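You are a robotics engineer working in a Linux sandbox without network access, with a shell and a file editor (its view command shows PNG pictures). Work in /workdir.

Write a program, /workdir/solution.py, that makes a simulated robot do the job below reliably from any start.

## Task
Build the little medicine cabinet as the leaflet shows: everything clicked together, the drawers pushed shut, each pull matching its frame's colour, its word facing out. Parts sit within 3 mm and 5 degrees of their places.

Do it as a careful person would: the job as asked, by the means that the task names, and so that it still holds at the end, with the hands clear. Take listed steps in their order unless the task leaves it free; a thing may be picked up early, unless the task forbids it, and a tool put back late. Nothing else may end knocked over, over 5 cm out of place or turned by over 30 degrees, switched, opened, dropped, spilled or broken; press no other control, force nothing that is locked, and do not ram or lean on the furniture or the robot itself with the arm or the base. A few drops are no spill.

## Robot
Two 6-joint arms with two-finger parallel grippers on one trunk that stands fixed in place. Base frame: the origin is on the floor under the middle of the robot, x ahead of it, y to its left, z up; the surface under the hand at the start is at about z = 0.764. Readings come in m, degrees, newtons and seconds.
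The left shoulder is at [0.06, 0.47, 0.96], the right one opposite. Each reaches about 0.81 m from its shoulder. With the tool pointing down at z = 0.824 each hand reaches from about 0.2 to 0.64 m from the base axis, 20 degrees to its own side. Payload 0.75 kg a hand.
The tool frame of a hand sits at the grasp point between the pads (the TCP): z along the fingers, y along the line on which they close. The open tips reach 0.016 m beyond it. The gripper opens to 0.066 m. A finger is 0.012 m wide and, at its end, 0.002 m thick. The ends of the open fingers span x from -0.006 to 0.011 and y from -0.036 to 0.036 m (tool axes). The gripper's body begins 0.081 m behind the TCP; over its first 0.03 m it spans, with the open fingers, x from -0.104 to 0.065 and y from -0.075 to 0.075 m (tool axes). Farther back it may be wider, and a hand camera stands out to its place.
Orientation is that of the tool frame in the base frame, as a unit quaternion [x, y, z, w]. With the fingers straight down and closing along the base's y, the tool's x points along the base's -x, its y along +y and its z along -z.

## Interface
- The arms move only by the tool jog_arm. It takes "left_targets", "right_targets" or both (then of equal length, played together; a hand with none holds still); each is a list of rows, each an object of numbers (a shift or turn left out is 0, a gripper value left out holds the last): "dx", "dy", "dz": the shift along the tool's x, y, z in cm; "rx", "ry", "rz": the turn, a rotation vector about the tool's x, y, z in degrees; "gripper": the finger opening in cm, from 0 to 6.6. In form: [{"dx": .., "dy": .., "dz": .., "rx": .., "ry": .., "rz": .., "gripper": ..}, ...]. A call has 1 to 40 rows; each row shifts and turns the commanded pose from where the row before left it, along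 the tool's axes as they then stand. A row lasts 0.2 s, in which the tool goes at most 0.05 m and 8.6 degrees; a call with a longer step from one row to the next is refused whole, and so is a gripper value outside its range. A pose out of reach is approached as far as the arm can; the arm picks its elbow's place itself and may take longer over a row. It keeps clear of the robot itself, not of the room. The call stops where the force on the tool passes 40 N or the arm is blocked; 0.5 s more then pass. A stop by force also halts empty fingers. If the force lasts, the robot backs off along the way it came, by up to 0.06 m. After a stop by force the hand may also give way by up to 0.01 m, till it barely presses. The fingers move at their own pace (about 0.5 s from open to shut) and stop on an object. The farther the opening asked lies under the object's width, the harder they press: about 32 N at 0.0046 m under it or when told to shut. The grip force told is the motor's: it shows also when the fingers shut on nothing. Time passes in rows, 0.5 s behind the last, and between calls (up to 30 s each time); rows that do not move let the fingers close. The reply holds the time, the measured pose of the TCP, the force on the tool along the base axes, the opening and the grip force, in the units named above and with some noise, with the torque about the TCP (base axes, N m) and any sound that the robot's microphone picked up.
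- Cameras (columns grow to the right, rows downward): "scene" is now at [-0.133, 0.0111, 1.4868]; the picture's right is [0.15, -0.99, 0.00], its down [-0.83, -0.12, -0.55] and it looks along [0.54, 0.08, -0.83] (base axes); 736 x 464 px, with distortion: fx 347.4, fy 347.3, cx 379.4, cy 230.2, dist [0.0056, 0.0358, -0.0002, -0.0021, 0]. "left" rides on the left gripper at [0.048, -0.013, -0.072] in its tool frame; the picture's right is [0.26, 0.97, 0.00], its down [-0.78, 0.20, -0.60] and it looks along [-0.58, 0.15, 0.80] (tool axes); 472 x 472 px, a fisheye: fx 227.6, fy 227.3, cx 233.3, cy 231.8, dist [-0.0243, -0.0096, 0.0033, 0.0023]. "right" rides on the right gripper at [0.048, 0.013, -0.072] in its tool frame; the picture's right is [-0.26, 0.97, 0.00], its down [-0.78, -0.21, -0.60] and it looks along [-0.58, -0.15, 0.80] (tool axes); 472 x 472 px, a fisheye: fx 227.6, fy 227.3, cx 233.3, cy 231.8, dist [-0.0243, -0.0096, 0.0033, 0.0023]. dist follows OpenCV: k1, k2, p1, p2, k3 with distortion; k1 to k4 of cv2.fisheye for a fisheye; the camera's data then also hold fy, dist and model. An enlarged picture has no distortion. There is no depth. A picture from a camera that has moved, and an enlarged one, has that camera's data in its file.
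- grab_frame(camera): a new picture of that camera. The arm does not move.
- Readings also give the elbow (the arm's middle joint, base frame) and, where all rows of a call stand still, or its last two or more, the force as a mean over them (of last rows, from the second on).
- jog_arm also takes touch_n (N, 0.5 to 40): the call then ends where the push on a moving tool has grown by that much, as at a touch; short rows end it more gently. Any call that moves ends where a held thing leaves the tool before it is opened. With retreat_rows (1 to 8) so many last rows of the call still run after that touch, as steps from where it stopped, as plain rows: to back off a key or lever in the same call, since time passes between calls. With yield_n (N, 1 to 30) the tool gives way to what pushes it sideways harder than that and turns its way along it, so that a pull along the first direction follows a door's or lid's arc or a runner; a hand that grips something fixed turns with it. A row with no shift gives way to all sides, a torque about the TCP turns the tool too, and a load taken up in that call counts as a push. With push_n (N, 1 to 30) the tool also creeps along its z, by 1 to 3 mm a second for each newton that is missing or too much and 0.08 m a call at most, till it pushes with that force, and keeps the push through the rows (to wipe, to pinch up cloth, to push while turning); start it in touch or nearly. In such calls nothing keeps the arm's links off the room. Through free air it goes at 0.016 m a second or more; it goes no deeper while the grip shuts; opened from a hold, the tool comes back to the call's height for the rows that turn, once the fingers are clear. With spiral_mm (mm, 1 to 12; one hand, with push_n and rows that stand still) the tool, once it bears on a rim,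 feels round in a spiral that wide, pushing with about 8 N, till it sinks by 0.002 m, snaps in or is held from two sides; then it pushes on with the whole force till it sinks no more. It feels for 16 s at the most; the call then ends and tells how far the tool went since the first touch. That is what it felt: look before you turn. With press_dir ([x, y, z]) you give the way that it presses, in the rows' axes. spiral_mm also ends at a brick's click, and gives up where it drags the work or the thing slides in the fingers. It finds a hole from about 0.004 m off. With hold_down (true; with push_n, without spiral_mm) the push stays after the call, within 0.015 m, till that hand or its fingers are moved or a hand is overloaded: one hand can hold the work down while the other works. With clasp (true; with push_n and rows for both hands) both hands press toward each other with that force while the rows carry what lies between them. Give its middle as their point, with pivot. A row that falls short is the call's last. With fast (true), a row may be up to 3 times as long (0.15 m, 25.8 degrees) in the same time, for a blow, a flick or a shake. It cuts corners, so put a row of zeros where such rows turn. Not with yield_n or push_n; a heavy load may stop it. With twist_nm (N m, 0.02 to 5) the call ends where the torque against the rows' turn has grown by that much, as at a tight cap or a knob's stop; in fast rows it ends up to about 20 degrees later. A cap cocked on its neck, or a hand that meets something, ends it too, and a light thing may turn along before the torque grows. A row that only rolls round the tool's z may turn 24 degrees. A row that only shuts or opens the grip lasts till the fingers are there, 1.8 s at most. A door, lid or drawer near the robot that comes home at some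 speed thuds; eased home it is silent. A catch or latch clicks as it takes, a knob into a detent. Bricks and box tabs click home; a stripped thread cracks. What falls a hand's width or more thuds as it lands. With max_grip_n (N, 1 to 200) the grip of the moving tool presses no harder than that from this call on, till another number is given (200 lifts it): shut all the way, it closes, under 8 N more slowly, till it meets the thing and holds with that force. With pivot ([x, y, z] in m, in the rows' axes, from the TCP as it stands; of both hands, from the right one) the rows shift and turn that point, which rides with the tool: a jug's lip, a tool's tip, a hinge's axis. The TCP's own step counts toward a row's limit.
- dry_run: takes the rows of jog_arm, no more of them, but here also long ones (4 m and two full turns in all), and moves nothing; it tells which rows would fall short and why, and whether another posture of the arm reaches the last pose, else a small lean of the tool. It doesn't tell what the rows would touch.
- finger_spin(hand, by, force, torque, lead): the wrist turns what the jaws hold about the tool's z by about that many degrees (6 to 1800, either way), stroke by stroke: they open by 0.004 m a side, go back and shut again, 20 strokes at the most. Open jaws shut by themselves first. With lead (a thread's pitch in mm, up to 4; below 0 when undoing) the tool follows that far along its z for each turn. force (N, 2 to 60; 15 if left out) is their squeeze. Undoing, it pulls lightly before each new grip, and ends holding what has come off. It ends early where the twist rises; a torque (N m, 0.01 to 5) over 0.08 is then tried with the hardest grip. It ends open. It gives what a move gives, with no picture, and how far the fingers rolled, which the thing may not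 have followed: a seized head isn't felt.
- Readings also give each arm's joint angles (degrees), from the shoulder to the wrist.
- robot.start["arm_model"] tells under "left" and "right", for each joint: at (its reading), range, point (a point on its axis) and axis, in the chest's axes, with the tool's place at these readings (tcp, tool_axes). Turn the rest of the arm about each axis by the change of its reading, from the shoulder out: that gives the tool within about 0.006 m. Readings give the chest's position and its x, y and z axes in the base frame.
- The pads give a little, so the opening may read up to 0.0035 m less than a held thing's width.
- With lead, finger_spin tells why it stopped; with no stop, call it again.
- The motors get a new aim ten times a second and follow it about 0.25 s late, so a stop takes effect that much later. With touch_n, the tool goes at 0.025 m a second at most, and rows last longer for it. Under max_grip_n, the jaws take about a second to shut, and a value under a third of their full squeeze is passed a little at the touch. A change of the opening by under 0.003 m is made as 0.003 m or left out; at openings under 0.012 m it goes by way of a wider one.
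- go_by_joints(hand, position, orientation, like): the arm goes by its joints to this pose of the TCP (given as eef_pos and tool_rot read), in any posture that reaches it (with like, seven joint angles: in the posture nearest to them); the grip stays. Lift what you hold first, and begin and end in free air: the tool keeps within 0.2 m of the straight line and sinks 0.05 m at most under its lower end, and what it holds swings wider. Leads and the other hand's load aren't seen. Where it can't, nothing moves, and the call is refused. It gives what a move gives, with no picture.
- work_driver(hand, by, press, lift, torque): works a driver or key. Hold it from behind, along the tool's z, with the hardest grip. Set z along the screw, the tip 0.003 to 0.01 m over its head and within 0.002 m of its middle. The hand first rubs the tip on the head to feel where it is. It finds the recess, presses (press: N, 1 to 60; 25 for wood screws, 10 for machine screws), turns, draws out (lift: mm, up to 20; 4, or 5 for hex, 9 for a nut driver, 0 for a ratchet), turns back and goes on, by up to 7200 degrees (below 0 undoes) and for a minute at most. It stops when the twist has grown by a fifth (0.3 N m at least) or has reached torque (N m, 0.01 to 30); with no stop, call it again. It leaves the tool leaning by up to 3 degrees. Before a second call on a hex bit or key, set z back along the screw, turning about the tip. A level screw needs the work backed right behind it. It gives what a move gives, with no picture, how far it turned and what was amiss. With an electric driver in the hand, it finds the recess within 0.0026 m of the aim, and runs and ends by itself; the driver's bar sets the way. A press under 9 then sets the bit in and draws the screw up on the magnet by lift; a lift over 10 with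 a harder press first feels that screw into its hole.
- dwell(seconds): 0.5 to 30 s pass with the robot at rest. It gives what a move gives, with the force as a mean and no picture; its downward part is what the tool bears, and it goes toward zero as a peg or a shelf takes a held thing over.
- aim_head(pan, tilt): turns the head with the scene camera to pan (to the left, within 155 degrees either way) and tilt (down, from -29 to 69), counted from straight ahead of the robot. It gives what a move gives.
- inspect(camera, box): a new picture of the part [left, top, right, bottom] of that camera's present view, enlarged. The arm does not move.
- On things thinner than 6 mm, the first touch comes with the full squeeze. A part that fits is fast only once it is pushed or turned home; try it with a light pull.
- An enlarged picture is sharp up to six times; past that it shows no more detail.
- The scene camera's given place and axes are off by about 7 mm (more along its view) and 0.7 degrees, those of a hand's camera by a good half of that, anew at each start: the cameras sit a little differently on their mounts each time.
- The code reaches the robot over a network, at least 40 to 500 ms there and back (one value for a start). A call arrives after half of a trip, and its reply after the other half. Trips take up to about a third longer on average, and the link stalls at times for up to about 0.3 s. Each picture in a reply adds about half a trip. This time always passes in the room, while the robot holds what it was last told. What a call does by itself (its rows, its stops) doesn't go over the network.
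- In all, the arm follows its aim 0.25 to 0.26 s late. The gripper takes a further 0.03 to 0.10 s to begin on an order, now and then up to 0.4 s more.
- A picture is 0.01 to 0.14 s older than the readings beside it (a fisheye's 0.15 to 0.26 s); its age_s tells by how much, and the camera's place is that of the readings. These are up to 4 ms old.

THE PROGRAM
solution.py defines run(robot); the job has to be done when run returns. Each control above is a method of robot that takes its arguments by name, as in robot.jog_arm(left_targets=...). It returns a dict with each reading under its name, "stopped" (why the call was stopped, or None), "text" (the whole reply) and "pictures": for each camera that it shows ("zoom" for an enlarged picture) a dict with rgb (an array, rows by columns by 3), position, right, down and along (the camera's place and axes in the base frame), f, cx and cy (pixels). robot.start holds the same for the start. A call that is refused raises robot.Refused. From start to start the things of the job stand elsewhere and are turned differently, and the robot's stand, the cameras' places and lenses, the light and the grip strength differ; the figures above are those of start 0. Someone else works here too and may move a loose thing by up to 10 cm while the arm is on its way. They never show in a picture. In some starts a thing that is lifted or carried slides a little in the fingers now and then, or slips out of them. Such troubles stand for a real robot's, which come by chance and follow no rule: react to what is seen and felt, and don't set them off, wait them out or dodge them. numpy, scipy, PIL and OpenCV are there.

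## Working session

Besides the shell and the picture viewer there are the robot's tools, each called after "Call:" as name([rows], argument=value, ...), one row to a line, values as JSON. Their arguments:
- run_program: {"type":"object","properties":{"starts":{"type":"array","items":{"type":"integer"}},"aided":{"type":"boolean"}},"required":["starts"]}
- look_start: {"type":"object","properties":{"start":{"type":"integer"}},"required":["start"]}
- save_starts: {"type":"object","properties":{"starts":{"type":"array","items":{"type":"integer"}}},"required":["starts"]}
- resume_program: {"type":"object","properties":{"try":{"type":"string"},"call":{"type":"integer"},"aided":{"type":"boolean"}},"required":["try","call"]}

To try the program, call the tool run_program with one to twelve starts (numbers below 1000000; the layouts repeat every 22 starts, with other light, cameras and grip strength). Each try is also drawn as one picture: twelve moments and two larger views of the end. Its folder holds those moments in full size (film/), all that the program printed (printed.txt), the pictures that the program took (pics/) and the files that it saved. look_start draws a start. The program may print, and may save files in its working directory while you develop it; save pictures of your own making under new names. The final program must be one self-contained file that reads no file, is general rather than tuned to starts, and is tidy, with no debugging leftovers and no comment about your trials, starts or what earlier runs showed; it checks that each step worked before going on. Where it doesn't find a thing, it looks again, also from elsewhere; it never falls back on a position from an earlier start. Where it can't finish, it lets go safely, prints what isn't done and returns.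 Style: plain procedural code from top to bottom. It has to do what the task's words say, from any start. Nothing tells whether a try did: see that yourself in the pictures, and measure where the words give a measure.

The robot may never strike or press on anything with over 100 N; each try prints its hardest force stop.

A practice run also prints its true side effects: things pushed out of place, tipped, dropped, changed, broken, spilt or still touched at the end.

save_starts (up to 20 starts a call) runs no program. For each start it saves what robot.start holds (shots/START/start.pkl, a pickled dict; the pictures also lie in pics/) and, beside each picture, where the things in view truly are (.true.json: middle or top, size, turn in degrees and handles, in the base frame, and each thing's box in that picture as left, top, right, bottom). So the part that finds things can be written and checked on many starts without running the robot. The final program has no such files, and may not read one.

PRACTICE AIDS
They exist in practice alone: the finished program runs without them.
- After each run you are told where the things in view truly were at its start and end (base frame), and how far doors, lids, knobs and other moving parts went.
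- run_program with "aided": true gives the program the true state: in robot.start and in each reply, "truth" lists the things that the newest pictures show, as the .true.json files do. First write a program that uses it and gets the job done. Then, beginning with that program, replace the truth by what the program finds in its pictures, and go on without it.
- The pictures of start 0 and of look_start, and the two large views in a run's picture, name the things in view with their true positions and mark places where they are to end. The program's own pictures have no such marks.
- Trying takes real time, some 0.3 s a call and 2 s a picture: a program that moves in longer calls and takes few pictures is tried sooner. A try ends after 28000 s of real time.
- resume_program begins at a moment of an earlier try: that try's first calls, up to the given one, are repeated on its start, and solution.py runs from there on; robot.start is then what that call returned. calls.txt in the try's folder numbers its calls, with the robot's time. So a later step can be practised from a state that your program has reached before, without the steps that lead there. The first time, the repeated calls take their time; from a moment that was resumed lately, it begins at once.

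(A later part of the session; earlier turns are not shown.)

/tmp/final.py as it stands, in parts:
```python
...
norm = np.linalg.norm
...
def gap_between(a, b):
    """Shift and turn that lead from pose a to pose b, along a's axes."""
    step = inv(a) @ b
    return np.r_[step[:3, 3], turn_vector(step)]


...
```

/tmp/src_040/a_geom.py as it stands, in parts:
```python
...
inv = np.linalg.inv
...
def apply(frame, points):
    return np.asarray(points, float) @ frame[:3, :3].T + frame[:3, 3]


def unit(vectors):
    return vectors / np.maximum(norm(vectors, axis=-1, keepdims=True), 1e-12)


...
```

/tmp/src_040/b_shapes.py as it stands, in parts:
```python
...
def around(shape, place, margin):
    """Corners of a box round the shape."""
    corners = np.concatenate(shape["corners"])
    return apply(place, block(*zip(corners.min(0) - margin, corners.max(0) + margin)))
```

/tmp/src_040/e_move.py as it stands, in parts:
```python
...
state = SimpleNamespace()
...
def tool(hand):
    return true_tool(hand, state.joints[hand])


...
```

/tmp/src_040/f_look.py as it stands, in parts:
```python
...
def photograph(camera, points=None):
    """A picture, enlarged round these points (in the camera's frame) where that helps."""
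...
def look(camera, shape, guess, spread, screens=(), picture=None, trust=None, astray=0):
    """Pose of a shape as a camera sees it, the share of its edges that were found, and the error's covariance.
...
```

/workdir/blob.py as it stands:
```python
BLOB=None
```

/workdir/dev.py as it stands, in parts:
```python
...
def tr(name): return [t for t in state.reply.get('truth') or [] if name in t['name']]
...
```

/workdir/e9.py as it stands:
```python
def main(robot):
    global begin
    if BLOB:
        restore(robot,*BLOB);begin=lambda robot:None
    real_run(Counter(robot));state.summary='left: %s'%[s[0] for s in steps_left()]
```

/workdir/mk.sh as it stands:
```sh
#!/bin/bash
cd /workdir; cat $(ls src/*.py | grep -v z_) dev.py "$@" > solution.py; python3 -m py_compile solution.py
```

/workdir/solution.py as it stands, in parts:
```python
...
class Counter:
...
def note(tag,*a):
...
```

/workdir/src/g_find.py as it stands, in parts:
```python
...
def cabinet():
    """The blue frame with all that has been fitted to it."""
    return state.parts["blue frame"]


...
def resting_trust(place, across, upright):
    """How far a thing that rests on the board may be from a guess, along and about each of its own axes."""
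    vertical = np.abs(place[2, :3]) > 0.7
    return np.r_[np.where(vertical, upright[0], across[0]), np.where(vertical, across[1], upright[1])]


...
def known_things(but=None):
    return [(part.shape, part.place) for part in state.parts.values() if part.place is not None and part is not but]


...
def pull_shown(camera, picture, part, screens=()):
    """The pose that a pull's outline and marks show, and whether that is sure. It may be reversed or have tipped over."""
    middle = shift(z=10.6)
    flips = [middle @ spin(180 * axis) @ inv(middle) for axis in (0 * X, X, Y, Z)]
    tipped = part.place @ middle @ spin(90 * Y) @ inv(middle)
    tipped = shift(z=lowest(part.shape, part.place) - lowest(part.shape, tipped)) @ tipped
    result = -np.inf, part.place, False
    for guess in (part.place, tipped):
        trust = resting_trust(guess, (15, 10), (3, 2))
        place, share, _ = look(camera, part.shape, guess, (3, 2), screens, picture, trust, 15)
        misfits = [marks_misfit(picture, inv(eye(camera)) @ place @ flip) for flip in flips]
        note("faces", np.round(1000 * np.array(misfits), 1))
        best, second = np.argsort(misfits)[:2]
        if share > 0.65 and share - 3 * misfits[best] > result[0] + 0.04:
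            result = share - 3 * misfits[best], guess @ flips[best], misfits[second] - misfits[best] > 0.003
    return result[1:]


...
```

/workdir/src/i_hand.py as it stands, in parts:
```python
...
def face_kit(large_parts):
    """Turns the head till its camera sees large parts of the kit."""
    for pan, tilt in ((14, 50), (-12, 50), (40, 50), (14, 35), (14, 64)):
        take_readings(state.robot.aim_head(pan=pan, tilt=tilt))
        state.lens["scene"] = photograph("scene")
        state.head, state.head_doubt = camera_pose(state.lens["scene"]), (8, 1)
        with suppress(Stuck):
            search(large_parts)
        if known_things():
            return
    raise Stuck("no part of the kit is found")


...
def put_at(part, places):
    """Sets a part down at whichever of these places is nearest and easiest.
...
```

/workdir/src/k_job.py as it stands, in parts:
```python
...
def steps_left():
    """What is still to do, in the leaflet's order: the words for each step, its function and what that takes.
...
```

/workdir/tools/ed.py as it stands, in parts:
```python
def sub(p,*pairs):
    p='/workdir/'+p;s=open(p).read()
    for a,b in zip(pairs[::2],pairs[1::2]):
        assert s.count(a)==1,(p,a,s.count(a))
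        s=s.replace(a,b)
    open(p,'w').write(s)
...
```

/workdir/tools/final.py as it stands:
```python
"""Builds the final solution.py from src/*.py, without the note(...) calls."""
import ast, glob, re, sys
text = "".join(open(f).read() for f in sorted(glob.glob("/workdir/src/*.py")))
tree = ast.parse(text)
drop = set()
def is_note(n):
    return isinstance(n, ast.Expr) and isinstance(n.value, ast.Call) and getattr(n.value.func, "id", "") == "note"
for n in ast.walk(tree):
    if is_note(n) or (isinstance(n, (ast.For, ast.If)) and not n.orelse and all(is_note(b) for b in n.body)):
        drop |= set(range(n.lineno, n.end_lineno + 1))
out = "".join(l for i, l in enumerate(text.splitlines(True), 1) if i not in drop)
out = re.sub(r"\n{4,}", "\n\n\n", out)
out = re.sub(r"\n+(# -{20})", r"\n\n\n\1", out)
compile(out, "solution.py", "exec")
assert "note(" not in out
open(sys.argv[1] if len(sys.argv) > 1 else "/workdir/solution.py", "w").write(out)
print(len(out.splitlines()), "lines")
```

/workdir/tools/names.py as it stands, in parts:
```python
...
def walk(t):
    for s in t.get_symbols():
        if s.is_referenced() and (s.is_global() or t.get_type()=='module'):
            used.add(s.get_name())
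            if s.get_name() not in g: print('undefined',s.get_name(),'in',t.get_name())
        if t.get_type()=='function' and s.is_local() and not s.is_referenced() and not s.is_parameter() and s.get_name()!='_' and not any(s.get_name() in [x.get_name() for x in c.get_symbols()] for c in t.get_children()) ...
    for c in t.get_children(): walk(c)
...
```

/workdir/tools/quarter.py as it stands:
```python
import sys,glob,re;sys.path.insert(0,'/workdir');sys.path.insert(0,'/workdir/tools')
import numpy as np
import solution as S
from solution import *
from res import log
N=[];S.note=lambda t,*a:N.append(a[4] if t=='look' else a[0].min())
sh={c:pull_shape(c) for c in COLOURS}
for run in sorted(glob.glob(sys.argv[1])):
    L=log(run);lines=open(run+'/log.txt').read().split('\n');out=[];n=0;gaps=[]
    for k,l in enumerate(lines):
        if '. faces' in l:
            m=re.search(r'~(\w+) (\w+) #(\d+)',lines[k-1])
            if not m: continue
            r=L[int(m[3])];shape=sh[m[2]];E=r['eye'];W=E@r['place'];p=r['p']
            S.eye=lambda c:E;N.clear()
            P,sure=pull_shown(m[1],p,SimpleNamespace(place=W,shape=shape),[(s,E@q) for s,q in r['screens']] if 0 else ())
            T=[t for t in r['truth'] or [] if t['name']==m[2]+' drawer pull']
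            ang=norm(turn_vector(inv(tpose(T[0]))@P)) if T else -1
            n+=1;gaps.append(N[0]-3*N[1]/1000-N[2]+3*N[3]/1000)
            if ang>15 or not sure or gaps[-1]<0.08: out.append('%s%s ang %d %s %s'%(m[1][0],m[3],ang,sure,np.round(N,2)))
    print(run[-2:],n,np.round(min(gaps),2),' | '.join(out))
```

```bash
cd /workdir && python3 - <<'E'
import sys;sys.path.insert(0,'tools')
from ed import sub
sub('src/g_find.py','''        trust = resting_trust(guess, (15, 10), (3, 2))
        place, share, _ = look(camera, part.shape, guess, (3, 2), screens, picture, trust, 15)
''','''        place, share, _ = look(camera, part.shape, guess, (3, 2), screens, picture, resting_trust(guess, (15, 10), (3, 1)), 15)
''','result[0] + 0.04','result[0] + 0.06')
sub('tools/quarter.py',"np.round(N,2)))","(np.round(N,2),np.round(P[2,:3],1),np.round(unit(inv(P)@E[:,3])[:3],1))))")
E
./mk.sh blob.py e9.py; python3 tools/quarter.py '/workdir/runs/043_start*' | sed 's/array//g' | cut -c1-700;  python3 tools/quarter.py '/workdir/runs/040_start*' | sed 's/array//g' | cut -c1-900
```

```text
62 13 0.18 l316 ang 1 False (([ 0.92,  4.3 ,  0.63, 41.4 ]), ([0., 0., 1.]), ([-0.1,  0.1,  1. ]))
63 10 0.18 l309 ang 2 False (([0.91, 1.4 , 0.61, 8.  ]), ([ 0., -0.,  1.]), ([-0.1,  0.1,  1. ]))
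66 12 0.2 l311 ang 0 False (([ 0.96,  2.1 ,  0.39, 82.1 ]), ([ 0., -0.,  1.]), ([-0.2,  0.1,  1. ]))
67 10 0.12 
68 12 0.13 l316 ang 2 False (([0.9 , 1.9 , 0.62, 9.8 ]), ([ 0., -0.,  1.]), ([-0.1,  0.1,  1. ]))
69 10 0.16 l311 ang 0 False (([ 0.95,  7.6 ,  0.65, 30.1 ]), ([-0.,  0.,  1.]), ([-0.2,  0.1,  1. ]))
70 12 0.12 l308 ang 1 False (([ 0.97,  2.1 ,  0.63, 12.6 ]), ([ 0., -0.,  1.]), ([-0.1,  0.1,  1. ]))
71 10 0.18 l299 ang 2 False (([ 0.91,  3.4 ,  0.44, 39.2 ]), ([ 0., -0.,  1.]), ([-0.2,  0.1,  1. ]))
72 12 0.21 l339 ang 3 False (([ 0.81,  6.  ,  0.64, 40.3 ]), ([0.1, 0. , 1. ]), ([-0.2,  0.1,  1. ]))
73 12 0.2 l305 ang 0 False (([ 0.89,  5.2 ,  0.52, 81.6 ]), ([-0.,  0.,  1.]), ([-0.2,  0.1,  1. ]))
74 12 0.15 l334 ang 1 False (([ 0.94,  1.5 ,  0.4 , 32.1 ]), ([0., 0., 1.]), ([-0.2,  0.1,  1. ]))
75 15 -0.46 l312 ang 1 False (([0.94, 3.4 , 0.59, 9.3 ]), ([0., 0., 1.]), ([-0.2,  0.1,  1. ])) | l484 ang 168 True (([  0.77, 119.5 ,   0.83,  90.  ]), ([-1. , -0. ,  0.2]), ([-0.9, -0.2, -0.4])) | l649 ang 179 True (([ 0.67, 98.1 ,  0.98, 47.  ]), ([-1., -0.,  0.]), ([-0.8, -0.1, -0.5])) | l655 ang 178 True (([  0.75, 112.1 ,   0.93,  68.7 ]), ([-1.,  0.,  0.]), ([-0.8,  0.1,  0.6])) | l661 ang 179 True (([ 0.67, 99.2 ,  0.97, 48.  ]), ([-1., -0.,  0.]), ([-0.9, -0.1, -0.5])) | l667 ang 178 True (([  0.75, 110.2 ,   0.93,  68.3 ]), ([-1.,  0.,  0.]), ([-0.8,  0.1,  0.6])) | l673 ang 178 True (([ 0.67, 98.4 ,  0.97, 48.  ]), ([-1., -0.,  0.]), ([-0.9, -0.1, -0.5])) | l679 ang 178 True (([  
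56 3 0.47 
57 4 0.19 
58 10 0.16 
59 3 0.39 
60 12 0.14 
61 3 0.47 
```

```bash
cd /workdir; python3 tools/res.py 043_start75 503 && ./mk.sh blob.py e9.py
```

```text
043_start75 503
```

Call:
resume_program(try="043_start75", call=503, aided=true)

```text
start 75: the program ran to its end; ended at 1386 s after 217 calls; force stops 0; side effects: none; picture: runs/044_start75/film.png
truly, at the start (base frame, m): blue drawer frame middle [0.445, 0.22, 0.801], turned -90.0 degrees; small drawer middle [0.341, 0.515, 0.794], turned -90.0 degrees; small drawer middle [0.34, 0.37, 0.794], turned -90.0 degrees; small drawer middle [0.324, 0.057, 0.794], turned -20.0 degrees; green drawer frame middle [0.505, 0.37, 0.8], turned -90.0 degrees; yellow drawer frame middle [0.505, 0.515, 0.8], turned -90.0 degrees; cabinet top middle [0.505, 0.07, 0.783], turned -90.0 degrees; carrying handle middle [0.54, -0.07, 0.794], turned -90.0 degrees; blue drawer pull middle [0.369, -0.066, 0.781], turned -90.0 degrees; green drawer pull middle [0.42, -0.126, 0.781], turned 49.0 degrees; yellow drawer pull middle [0.309, -0.131, 0.781], turned -164.0 degrees; medicine cabinet kit board middle [0.415, 0.22, 0.768], turned -90.0 degrees
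truly, at the end (base frame, m): blue drawer frame middle [0.457, 0.227, 0.801], turned -85.0 degrees; small drawer middle [0.442, 0.226, 0.904], turned -85.0 degrees; small drawer middle [0.443, 0.226, 0.853], turned -85.0 degrees; small drawer middle [0.442, 0.226, 0.803], turned -85.0 degrees; green drawer frame middle [0.457, 0.227, 0.852], turned -85.0 degrees; yellow drawer frame middle [0.457, 0.227, 0.902], turned -85.0 degrees; cabinet top middle [0.457, 0.227, 0.935], turned -85.0 degrees; carrying handle middle [0.457, 0.227, 0.954], turned -85.0 degrees; blue drawer pull middle [0.385, 0.221, 0.797], turned -85.0 degrees; green drawer pull middle [0.385, 0.221, 0.847], turned -84.0 degrees; yellow drawer pull middle [0.385, 0.221, 0.897], turned -85.0 degrees; yellow t-shirt middle [0.376, -0.428, 0.775], its own corners (two of the hem, then the upper outer ends) [[0.486, -0.4, 0.777], [0.485, -0.475, 0.772], [0.406, -0.494, 0.773], [0.406, -0.364, 0.775]], the middle of its top edge [0.488, -0.423, 0.773], 29% lying open; right tool box catch middle [0.638, -0.427, 0.896], turned to 0.0 degrees (shut 0.0, open 100.0); medicine cabinet kit board middle [0.415, 0.22, 0.768], turned -90.0 degrees
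truly, parts that move: right tool box catch turns from 0 (shut) to 100 (open) degrees: 0 at the start, 0 to 0 on the way, 0 at the end
left: [] ['the green pull lies another way round']
```

```bash
cd /workdir && grep -B1 -m1 "step put a drawer into the blue" runs/043_start67/log.txt; cat one.py; n=$(grep -B1 -m1 "step put a drawer into the blue" runs/043_start67/log.txt | head -1 | awk '{print $4}'); echo $n; python3 tools/res.py 043_start67 $n && ./mk.sh blob.py e9.py one.py
```

```text
== refreshed call 239 t=0
  . step put a drawer into the blue frame
MAXS=1
239
043_start67 239
```

Call:
resume_program(try="043_start67", call=239, aided=true)

```text
start 67: the program ran to its end; ended at 580 s after 16 calls; force stops 0; side effects: none; picture: runs/045_start67/film.png
truly, at the start (base frame, m): blue drawer frame middle [0.443, 0.213, 0.801], turned -90.0 degrees; small drawer middle [0.339, 0.508, 0.794], turned -90.0 degrees; small drawer middle [0.338, 0.363, 0.794], turned -90.0 degrees; small drawer middle [0.338, 0.063, 0.794], turned -90.0 degrees; green drawer frame middle [0.503, 0.363, 0.8], turned -90.0 degrees; yellow drawer frame middle [0.503, 0.508, 0.8], turned -90.0 degrees; cabinet top middle [0.503, 0.063, 0.783], turned -90.0 degrees; carrying handle middle [0.538, -0.077, 0.794], turned -90.0 degrees; blue drawer pull middle [0.373, -0.124, 0.781], turned 134.0 degrees; green drawer pull middle [0.373, -0.023, 0.781], turned -29.0 degrees; yellow drawer pull middle [0.278, -0.112, 0.781], turned 81.0 degrees; medicine cabinet kit board middle [0.413, 0.213, 0.768], turned -90.0 degrees
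truly, at the end (base frame, m): blue drawer frame middle [0.422, 0.232, 0.801], turned -91.0 degrees; small drawer middle [0.339, 0.508, 0.794], turned -90.0 degrees; small drawer middle [0.338, 0.363, 0.794], turned -90.0 degrees; small drawer middle [0.338, 0.063, 0.794], turned -90.0 degrees; green drawer frame middle [0.422, 0.232, 0.852], turned -91.0 degrees; yellow drawer frame middle [0.422, 0.232, 0.902], turned -91.0 degrees; cabinet top middle [0.422, 0.232, 0.935], turned -91.0 degrees; carrying handle middle [0.422, 0.232, 0.954], turned -91.0 degrees; blue drawer pull middle [0.373, -0.124, 0.781], turned 134.0 degrees; green drawer pull middle [0.373, -0.023, 0.781], turned -29.0 degrees; yellow drawer pull middle [0.278, -0.112, 0.781], turned 81.0 degrees; yellow t-shirt middle [0.377, -0.427, 0.775], its own corners (two of the hem, then the upper outer ends) [[0.486, -0.4, 0.777], [0.485, -0.475, 0.772], [0.406, -0.494, 0.773], [0.406, -0.364, 0.775]], the middle of its top edge [0.488, -0.423, 0.773], 29% lying open; right tool box catch middle [0.638, -0.427, 0.896], turned to 0.0 degrees (shut 0.0, open 100.0); medicine cabinet kit board middle [0.413, 0.213, 0.768], turned -90.0 degrees
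truly, parts that move: right tool box catch turns from 0 (shut) to 100 (open) degrees: 0 at the start, 0 to 0 on the way, 0 at the end
 line 2085, in run | line 2140, in note | <run_path>.Enough: enough |  ['the left arm was stopped: stopped in row 6 (left hand): the held thing left the tool; the commanded pose is now the measured one']
```

```bash
cd /workdir && cat runs/045_start67/log.txt | cut -c1-200 | head -50
```

```text
  . there white 0.89
  . there white 0.87
  . there white 0.82
  . there blue 1.0
  . there green 0.9
  . there yellow 0.95
  ~scene blue/green/red/white/yellow #0 0.92 [ 0.1 -0.1  1.   0.   0.2  0. ]
== refreshed call 241 t=0
  . step put a drawer into the blue frame
  . plan blue frame 1 3.5 0.21 2 [('left', [431, 199, 974], [-35, 22, 75, 3, 83, 54]), ('left', [449, 200, 974], [-34, 24, 71, 3, 84, 55])]
  . travel left 15 0.0 False
  ~left blue/green/red/white/yellow #1 0.84 [-2.3  6.1  1.4  0.3  0.2  0.1]
  . errors left [  0.92  -0.22   0.51  -3.33  -1.37   0.89 -10.19  -6.18   0.27] shift [-0.04 -0.18  0.2  -0.1  -0.14  0.04]
  ~left blue/green/red/white/yellow #2 0.87 [ 0.7  2.4  0.1  0.8 -0.  -0.1]
  . at [ 2.08 -0.61 -0.16] [-0.01  0.13 -0.17]
  . at [ 0.93 -1.12  1.62] [-0.12 -0.26  0.2 ]
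  . at [-0.23  0.38 -1.05] [-0.03  0.14  0.18]
  . gap 14.8
  ! call 250 stopped in row 6 (left hand): the held thing left the tool; the commanded pose is now the measured one
Starting the step again: the left arm was stopped: stopped in row 6 (left hand): the held thing left the tool; the commanded pose is now the measured one
!! TROUBLE the left arm was stopped: stopped in row 6 (left hand): the held thing left the tool; the commanded pose is now the measured one call 250
  . at [-0.47  0.12  5.51] [-0.61 -0.51  0.06]
  . travel left 15 0.0 False
  . there white 0.88
  . there white 0.85
  . there white 0.83
  . there blue 1.01
  . there green 0.9
  . there yellow 0.96
  ~scene blue/green/red/white/yellow #3 0.92 [-16.1  17.1  -1.3   0.    0.3  -0.9]
== refreshed call 255 t=0
  . step put a drawer into the blue frame
Traceback (most recent call last): | line 2157, in run | line 2165, in main | line 2085, in run | line 2140, in note | <run_path>.Enough: enough | 
cpu 3.661814766 maxrss 208
```

```bash
cd /workdir && cat > e18.py <<'E'
MAXS=1
_glide=glide
def glide(hand,way,step=12,free=True):
    if state.held[hand] is cabinet() and np.allclose(way,45*Z):
        for k in range(9):
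            try: _glide(hand,5*Z,5,False)
            finally:
                p=photograph('scene',apply(inv(state.head),around(cabinet().shape,cabinet().place,50)))
                cv2.imwrite('lift%d.png'%k,p['rgb'][...,::-1])
                print('LIFT',k,tool(hand)[:3,3],state.gap[hand],state.reply[hand+'_grip_force'],state.force[hand],[(t['centre'],t['yaw'],t['tilt']) for t in tr('blue drawer frame')+tr('handle')])
    else: _glide(hand,way,step,free)
E
./mk.sh blob.py e9.py e18.py
```

```text
(no output)
```

Call:
resume_program(try="043_start67", call=239, aided=true)

```text
start 67: the program ran to its end; ended at 576 s after 14 calls; force stops 0; side effects: pd handle is still touched; picture: runs/046_start67/film.png
truly, at the start (base frame, m): blue drawer frame middle [0.443, 0.213, 0.801], turned -90.0 degrees; small drawer middle [0.339, 0.508, 0.794], turned -90.0 degrees; small drawer middle [0.338, 0.363, 0.794], turned -90.0 degrees; small drawer middle [0.338, 0.063, 0.794], turned -90.0 degrees; green drawer frame middle [0.503, 0.363, 0.8], turned -90.0 degrees; yellow drawer frame middle [0.503, 0.508, 0.8], turned -90.0 degrees; cabinet top middle [0.503, 0.063, 0.783], turned -90.0 degrees; carrying handle middle [0.538, -0.077, 0.794], turned -90.0 degrees; blue drawer pull middle [0.373, -0.124, 0.781], turned 134.0 degrees; green drawer pull middle [0.373, -0.023, 0.781], turned -29.0 degrees; yellow drawer pull middle [0.278, -0.112, 0.781], turned 81.0 degrees; medicine cabinet kit board middle [0.413, 0.213, 0.768], turned -90.0 degrees
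truly, at the end (base frame, m): blue drawer frame middle [0.291, 0.454, 0.896], turned 0.0 degrees; small drawer middle [0.339, 0.508, 0.794], turned -90.0 degrees; small drawer middle [0.338, 0.363, 0.794], turned -90.0 degrees; small drawer middle [0.338, 0.063, 0.794], turned -90.0 degrees; green drawer frame middle [0.289, 0.457, 0.947], turned 0.0 degrees; yellow drawer frame middle [0.287, 0.46, 0.997], turned 0.0 degrees; cabinet top middle [0.286, 0.462, 1.03], turned 0.0 degrees; carrying handle middle [0.286, 0.463, 1.048], turned 0.0 degrees; blue drawer pull middle [0.373, -0.124, 0.781], turned 134.0 degrees; green drawer pull middle [0.373, -0.023, 0.781], turned -29.0 degrees; yellow drawer pull middle [0.278, -0.112, 0.781], turned 81.0 degrees; yellow t-shirt middle [0.377, -0.427, 0.775], its own corners (two of the hem, then the upper outer ends) [[0.486, -0.4, 0.777], [0.485, -0.475, 0.772], [0.406, -0.494, 0.773], [0.406, -0.364, 0.775]], the middle of its top edge [0.488, -0.423, 0.773], 29% lying open; right tool box catch middle [0.638, -0.427, 0.896], turned to 0.0 degrees (shut 0.0, open 100.0); medicine cabinet kit board middle [0.413, 0.213, 0.768], turned -90.0 degrees
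truly, parts that move: right tool box catch turns from 0 (shut) to 100 (open) degrees: 0 at the start, 0 to 0 on the way, 0 at the end
 line 2085, in run | line 2140, in note | <run_path>.Enough: enough |  ["'left_grip_force'"]
```

```bash
cd /workdir && grep "LIFT\|TROUBLE\|gap" runs/046_start67/log.txt | cut -c1-220 | head -50
```

```text
  . gap 14.8
!! TROUBLE 'left_grip_force' call 250
    print('LIFT',k,tool(hand)[:3,3],state.gap[hand],state.reply[hand+'_grip_force'],state.force[hand],[(t['centre'],t['yaw'],t['tilt']) for t in tr('blue drawer frame')+tr('handle')])
```

```bash
cd /workdir && sed -i "s/state.reply\[hand+'_grip_force'\]/state.reply.get(hand+'_grip_force')/" e18.py && ./mk.sh blob.py e9.py e18.py
```

```text
(no output)
```

Call:
resume_program(try="043_start67", call=239, aided=true)

```text
start 67: the program ran to its end; ended at 613 s after 39 calls; force stops 0; side effects: none; picture: runs/047_start67/film.png
truly, at the start (base frame, m): blue drawer frame middle [0.443, 0.213, 0.801], turned -90.0 degrees; small drawer middle [0.339, 0.508, 0.794], turned -90.0 degrees; small drawer middle [0.338, 0.363, 0.794], turned -90.0 degrees; small drawer middle [0.338, 0.063, 0.794], turned -90.0 degrees; green drawer frame middle [0.503, 0.363, 0.8], turned -90.0 degrees; yellow drawer frame middle [0.503, 0.508, 0.8], turned -90.0 degrees; cabinet top middle [0.503, 0.063, 0.783], turned -90.0 degrees; carrying handle middle [0.538, -0.077, 0.794], turned -90.0 degrees; blue drawer pull middle [0.373, -0.124, 0.781], turned 134.0 degrees; green drawer pull middle [0.373, -0.023, 0.781], turned -29.0 degrees; yellow drawer pull middle [0.278, -0.112, 0.781], turned 81.0 degrees; medicine cabinet kit board middle [0.413, 0.213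, 0.768], turned -90.0 degrees
truly, at the end (base frame, m): blue drawer frame middle [0.459, 0.211, 0.801], turned -90.0 degrees; small drawer middle [0.339, 0.508, 0.794], turned -90.0 degrees; small drawer middle [0.338, 0.363, 0.794], turned -90.0 degrees; small drawer middle [0.338, 0.063, 0.794], turned -90.0 degrees; green drawer frame middle [0.459, 0.211, 0.852], turned -90.0 degrees; yellow drawer frame middle [0.459, 0.211, 0.902], turned -90.0 degrees; cabinet top middle [0.459, 0.211, 0.935], turned -90.0 degrees; carrying handle middle [0.459, 0.211, 0.954], turned -90.0 degrees; blue drawer pull middle [0.373, -0.124, 0.781], turned 134.0 degrees; green drawer pull middle [0.373, -0.023, 0.781], turned -29.0 degrees; yellow drawer pull middle [0.278, -0.112, 0.781], turned 81.0 degrees; yellow t-shirt middle [0.377, -0.427, 0.775], its own corners (two of the hem, then the upper outer ends) [[0.486, -0.4, 0.777], [0.485, -0.475, 0.772], [0.406, -0.494, 0.773], [0.406, -0.364, 0.775]], the middle of its top edge [0.488, -0.423, 0.773], 29% lying open; right tool box catch middle [0.638, -0.427, 0.896], turned to 0.0 degrees (shut 0.0, open 100.0); medicine cabinet kit board middle [0.413, 0.213, 0.768], turned -90.0 degrees
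truly, parts that move: right tool box catch turns from 0 (shut) to 100 (open) degrees: 0 at the start, 0 to 0 on the way, 0 at the end
 line 2085, in run | line 2140, in note | <run_path>.Enough: enough |  []
```

```bash
cd /workdir && grep "LIFT\|TROUBLE\|gap" runs/047_start67/log.txt | cut -c1-220 | head -50
```

```text
  . gap 14.8
LIFT 0 [432.51 200.31 976.68] 14.8 None [ 0.9 -0.9 -5.3] [([0.439, 0.213, 0.804], -90.0, 1), ([0.441, 0.213, 0.956], -90.0, 1)]
LIFT 1 [431.3  201.17 978.75] 14.8 None [-0.9  0.  -5.9] [([0.437, 0.215, 0.806], -90.0, 1), ([0.44, 0.214, 0.959], -90.0, 1)]
LIFT 2 [430.5  201.93 981.73] 14.8 None [-1.3  0.4 -5.5] [([0.435, 0.217, 0.808], -90.0, 1), ([0.439, 0.215, 0.961], -90.0, 1)]
LIFT 3 [429.69 202.6  984.99] 14.8 None [ 0.2  0.1 -5.2] [([0.434, 0.218, 0.812], -91.0, 2), ([0.438, 0.216, 0.965], -90.0, 2)]
LIFT 4 [429.2  203.27 989.47] 14.8 None [ 1.1  0.  -3.9] [([0.432, 0.219, 0.816], -91.0, 2), ([0.437, 0.216, 0.969], -90.0, 2)]
LIFT 5 [428.51 203.64 992.85] 14.8 None [ 0.5 -0.1 -4.1] [([0.431, 0.22, 0.82], -91.0, 2), ([0.436, 0.217, 0.973], -90.0, 2)]
LIFT 6 [427.63 204.41 996.55] 14.8 None [-4.1  3.4 -5.7] [([0.429, 0.221, 0.823], -91.0, 3), ([0.435, 0.218, 0.976], -90.0, 3)]
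LIFT 7 [427.04 204.59 998.84] 14.8 None [-3.4  2.8 -5.8] [([0.428, 0.222, 0.826], -91.0, 3), ([0.435, 0.218, 0.979], -90.0, 3)]
LIFT 8 [ 426.14  205.07 1002.21] 14.8 None [-4.8  3.4 -5.1] [([0.426, 0.223, 0.829], -91.0, 3), ([0.434, 0.218, 0.982], -90.0, 3)]
```

```bash
cd /workdir && python3 tools/res.py && python3 tools/final.py && awk 'length>130{print FILENAME": "FNR": "length}' solution.py; python3 -m pyflakes solution.py 2>/dev/null | head; python3 - <<'E'
import ast,re,collections
s=open('/workdir/solution.py').read();t=ast.parse(s)
names=collections.Counter(n.id for n in ast.walk(t) if isinstance(n,ast.Name) and isinstance(n.ctx,ast.Load))
print('unused funcs',[n.name for n in t.body if isinstance(n,ast.FunctionDef) and not names[n.name]])
import builtins
defined={n.name for n in ast.walk(t) if isinstance(n,(ast.FunctionDef,ast.ClassDef))}|{n.id for n in ast.walk(t) if isinstance(n,ast.Name) and isinstance(n.ctx,ast.Store)}|{a.arg for n in ast.walk(t) if isinstance(n,ast.arguments) for a in n.args+n.kwonlyargs+[x for x in (n.vararg,n.kwarg) if x]}|{(a.asname or a.name) for n in ast.walk(t) if isinstance(n,(ast.Import,ast.ImportFrom)) for a in n.names}|{n.name for n in ast.walk(t) if isinstance(n,ast.ExceptHandler)}|set(dir(builtins))
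print('undefined',set(names)-defined)
for f in t.body:
    if isinstance(f,ast.FunctionDef):
        st={n.id for n in ast.walk(f) if isinstance(n,ast.Name) and isinstance(n.ctx,ast.Store)};ld={n.id for n in ast.walk(f) if isinstance(n,ast.Name) and isinstance(n.ctx,ast.Load)}
        if st-ld-{'_'}: print(f.name,st-ld-{'_'})
print(re.findall(r'.*(?:truth|open\(|pickle|start \d|run \d).*',s))
E
head -30 solution.py; cp solution.py out/final_v1.py
```

```text
2059 lines
solution.py: 1057: 137
solution.py: 1261: 134
solution.py: 1607: 132
unused funcs []
undefined set()
learn_errors {'before'}
run {'words'}
[]
"""Builds the medicine cabinet in the order of its leaflet.

The parts are found by fitting their shapes to the cameras' pictures, and the same pictures tell where the
hands truly are. Each part is carried to the cabinet, lined up under the cameras and pressed till it clicks.
After each step the cabinet and the loose parts are measured again, and a step that did not work is repeated.
"""

from contextlib import suppress
from functools import cache
from itertools import product
from types import SimpleNamespace

import cv2
import numpy as np
from scipy.optimize import least_squares
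from scipy.spatial import ConvexHull
from scipy.spatial.transform import Rotation

# Lengths are in mm and angles in degrees; poses are 4 x 4 matrices.
X, Y, Z = np.eye(3)
UPRIGHT = np.eye(4)
inv = np.linalg.inv
norm = np.linalg.norm


# ---------------------------------------------------------------- poses

def turn(vector):
    return Rotation.from_rotvec(vector, degrees=True).as_matrix()
```

```bash
cd /workdir && sed -n '1057p;1261p;1607p' solution.py; grep -n "before = tool(hand)" -A3 src/f_look.py; grep -n "words, step, what" -A3 src/k_job.py
```

```text
        part.place = look("scene", part.shape, guess, resting_trust(guess, (3, 2), (1, 0.4)), known_things(part), part.picture, trust)[0]
    ways = [[raised(hand, q, max(level - height, 0), inward) for q, height in zip((start, goal), heights)] for level, inward in lifts]
                put_at(other, [spot for spot in spots if norm((spot - part.place)[:3, 3]) > norm((place - part.place)[:3, 3]) + 60])
107:    before = tool(hand)
108-    state.errors[hand] = least_squares(misfit, state.errors[hand], loss="soft_l1", f_scale=3).x
109-    note("errors", hand, state.errors[hand], "shift", gap_between(before, tool(hand)))
240:            words, step, what = steps_left()[0]
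241-            note("step", words)
242-            if not make_room(step):
243-                step(what)
```

```bash
cd /workdir && python3 - <<'E'
import sys;sys.path.insert(0,'tools')
from ed import sub
sub('src/f_look.py','    before = tool(hand)\n','',', "shift", gap_between(before, tool(hand)))',')')
sub('src/k_job.py','''            words, step, what = steps_left()[0]
            note("step", words)
''','''            _, step, what = steps_left()[0]
            note("step", steps_left()[0][0])
''')
sub('src/g_find.py','''        part.place = look("scene", part.shape, guess, resting_trust(guess, (3, 2), (1, 0.4)), known_things(part), part.picture, trust)[0]
''','''        spread = resting_trust(guess, (3, 2), (1, 0.4))
        part.place = look("scene", part.shape, guess, spread, known_things(part), part.picture, trust)[0]
''')
sub('src/h_plan.py','''for q, height in zip((start, goal), heights)] for level, inward in lifts]''','''for q, height in zip((start, goal), heights)]
            for level, inward in lifts]''')
sub('src/i_hand.py','''            with suppress(Stuck):
                put_at(other, [spot for spot in spots if norm((spot - part.place)[:3, 3]) > norm((place - part.place)[:3, 3]) + 60])
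''','''            too_near = norm((place - part.place)[:3, 3]) + 60
            with suppress(Stuck):
                put_at(other, [spot for spot in spots if norm((spot - part.place)[:3, 3]) > too_near])
''')
E
sed -n '/^def level_head/,/^def look_for/p' src/g_find.py; python3 tools/final.py && awk 'length>130{print FILENAME": "FNR": "length}' solution.py; cp solution.py out/final_v1.py; python3 -c "import solution"
```

```text
def level_head():
    """Corrects the height and tilt of the head's camera so that the large parts stand level on the board."""
    large = [part for part in state.parts.values() if part.kind in ("frame", "top", "drawer") and part.place is not None]
    centre = state.board.mean(0)

    def correction(values):
        return pose(centre + values[0] * Z, turn((*values[1:], 0))) @ pose(-centre)

    def misfit(values):
        feet = [correction(values) @ part.place @ inv(RESTS[part.kind][0]) for part in large]
        return np.r_[np.ravel([(foot[2, 3] - BOARD, *(200 * foot[2, :2])) for foot in feet]), values / (10, 1, 1)]

    fix = correction(least_squares(misfit, np.zeros(3), loss="soft_l1").x)
    state.head, state.head_doubt = fix @ state.head, (0.7, 0.4)
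    state.board = apply(fix, state.board) * (1, 1, 0) + BOARD * Z
    for part in large:
        foot = fix @ part.place @ inv(RESTS[part.kind][0])
        ray = (foot - state.head)[:3, 3]
        guess = pose(foot[:3, 3] + ray * (BOARD - foot[2, 3]) / ray[2], turn(heading(foot) * Z)) @ RESTS[part.kind][0]
        trust = resting_trust(guess, (20, 20), state.head_doubt)
        spread = resting_trust(guess, (3, 2), (1, 0.4))
        part.place = look("scene", part.shape, guess, spread, known_things(part), part.picture, trust)[0]
        part.picture = None


def look_for(part, shape, screens):
2061 lines
```

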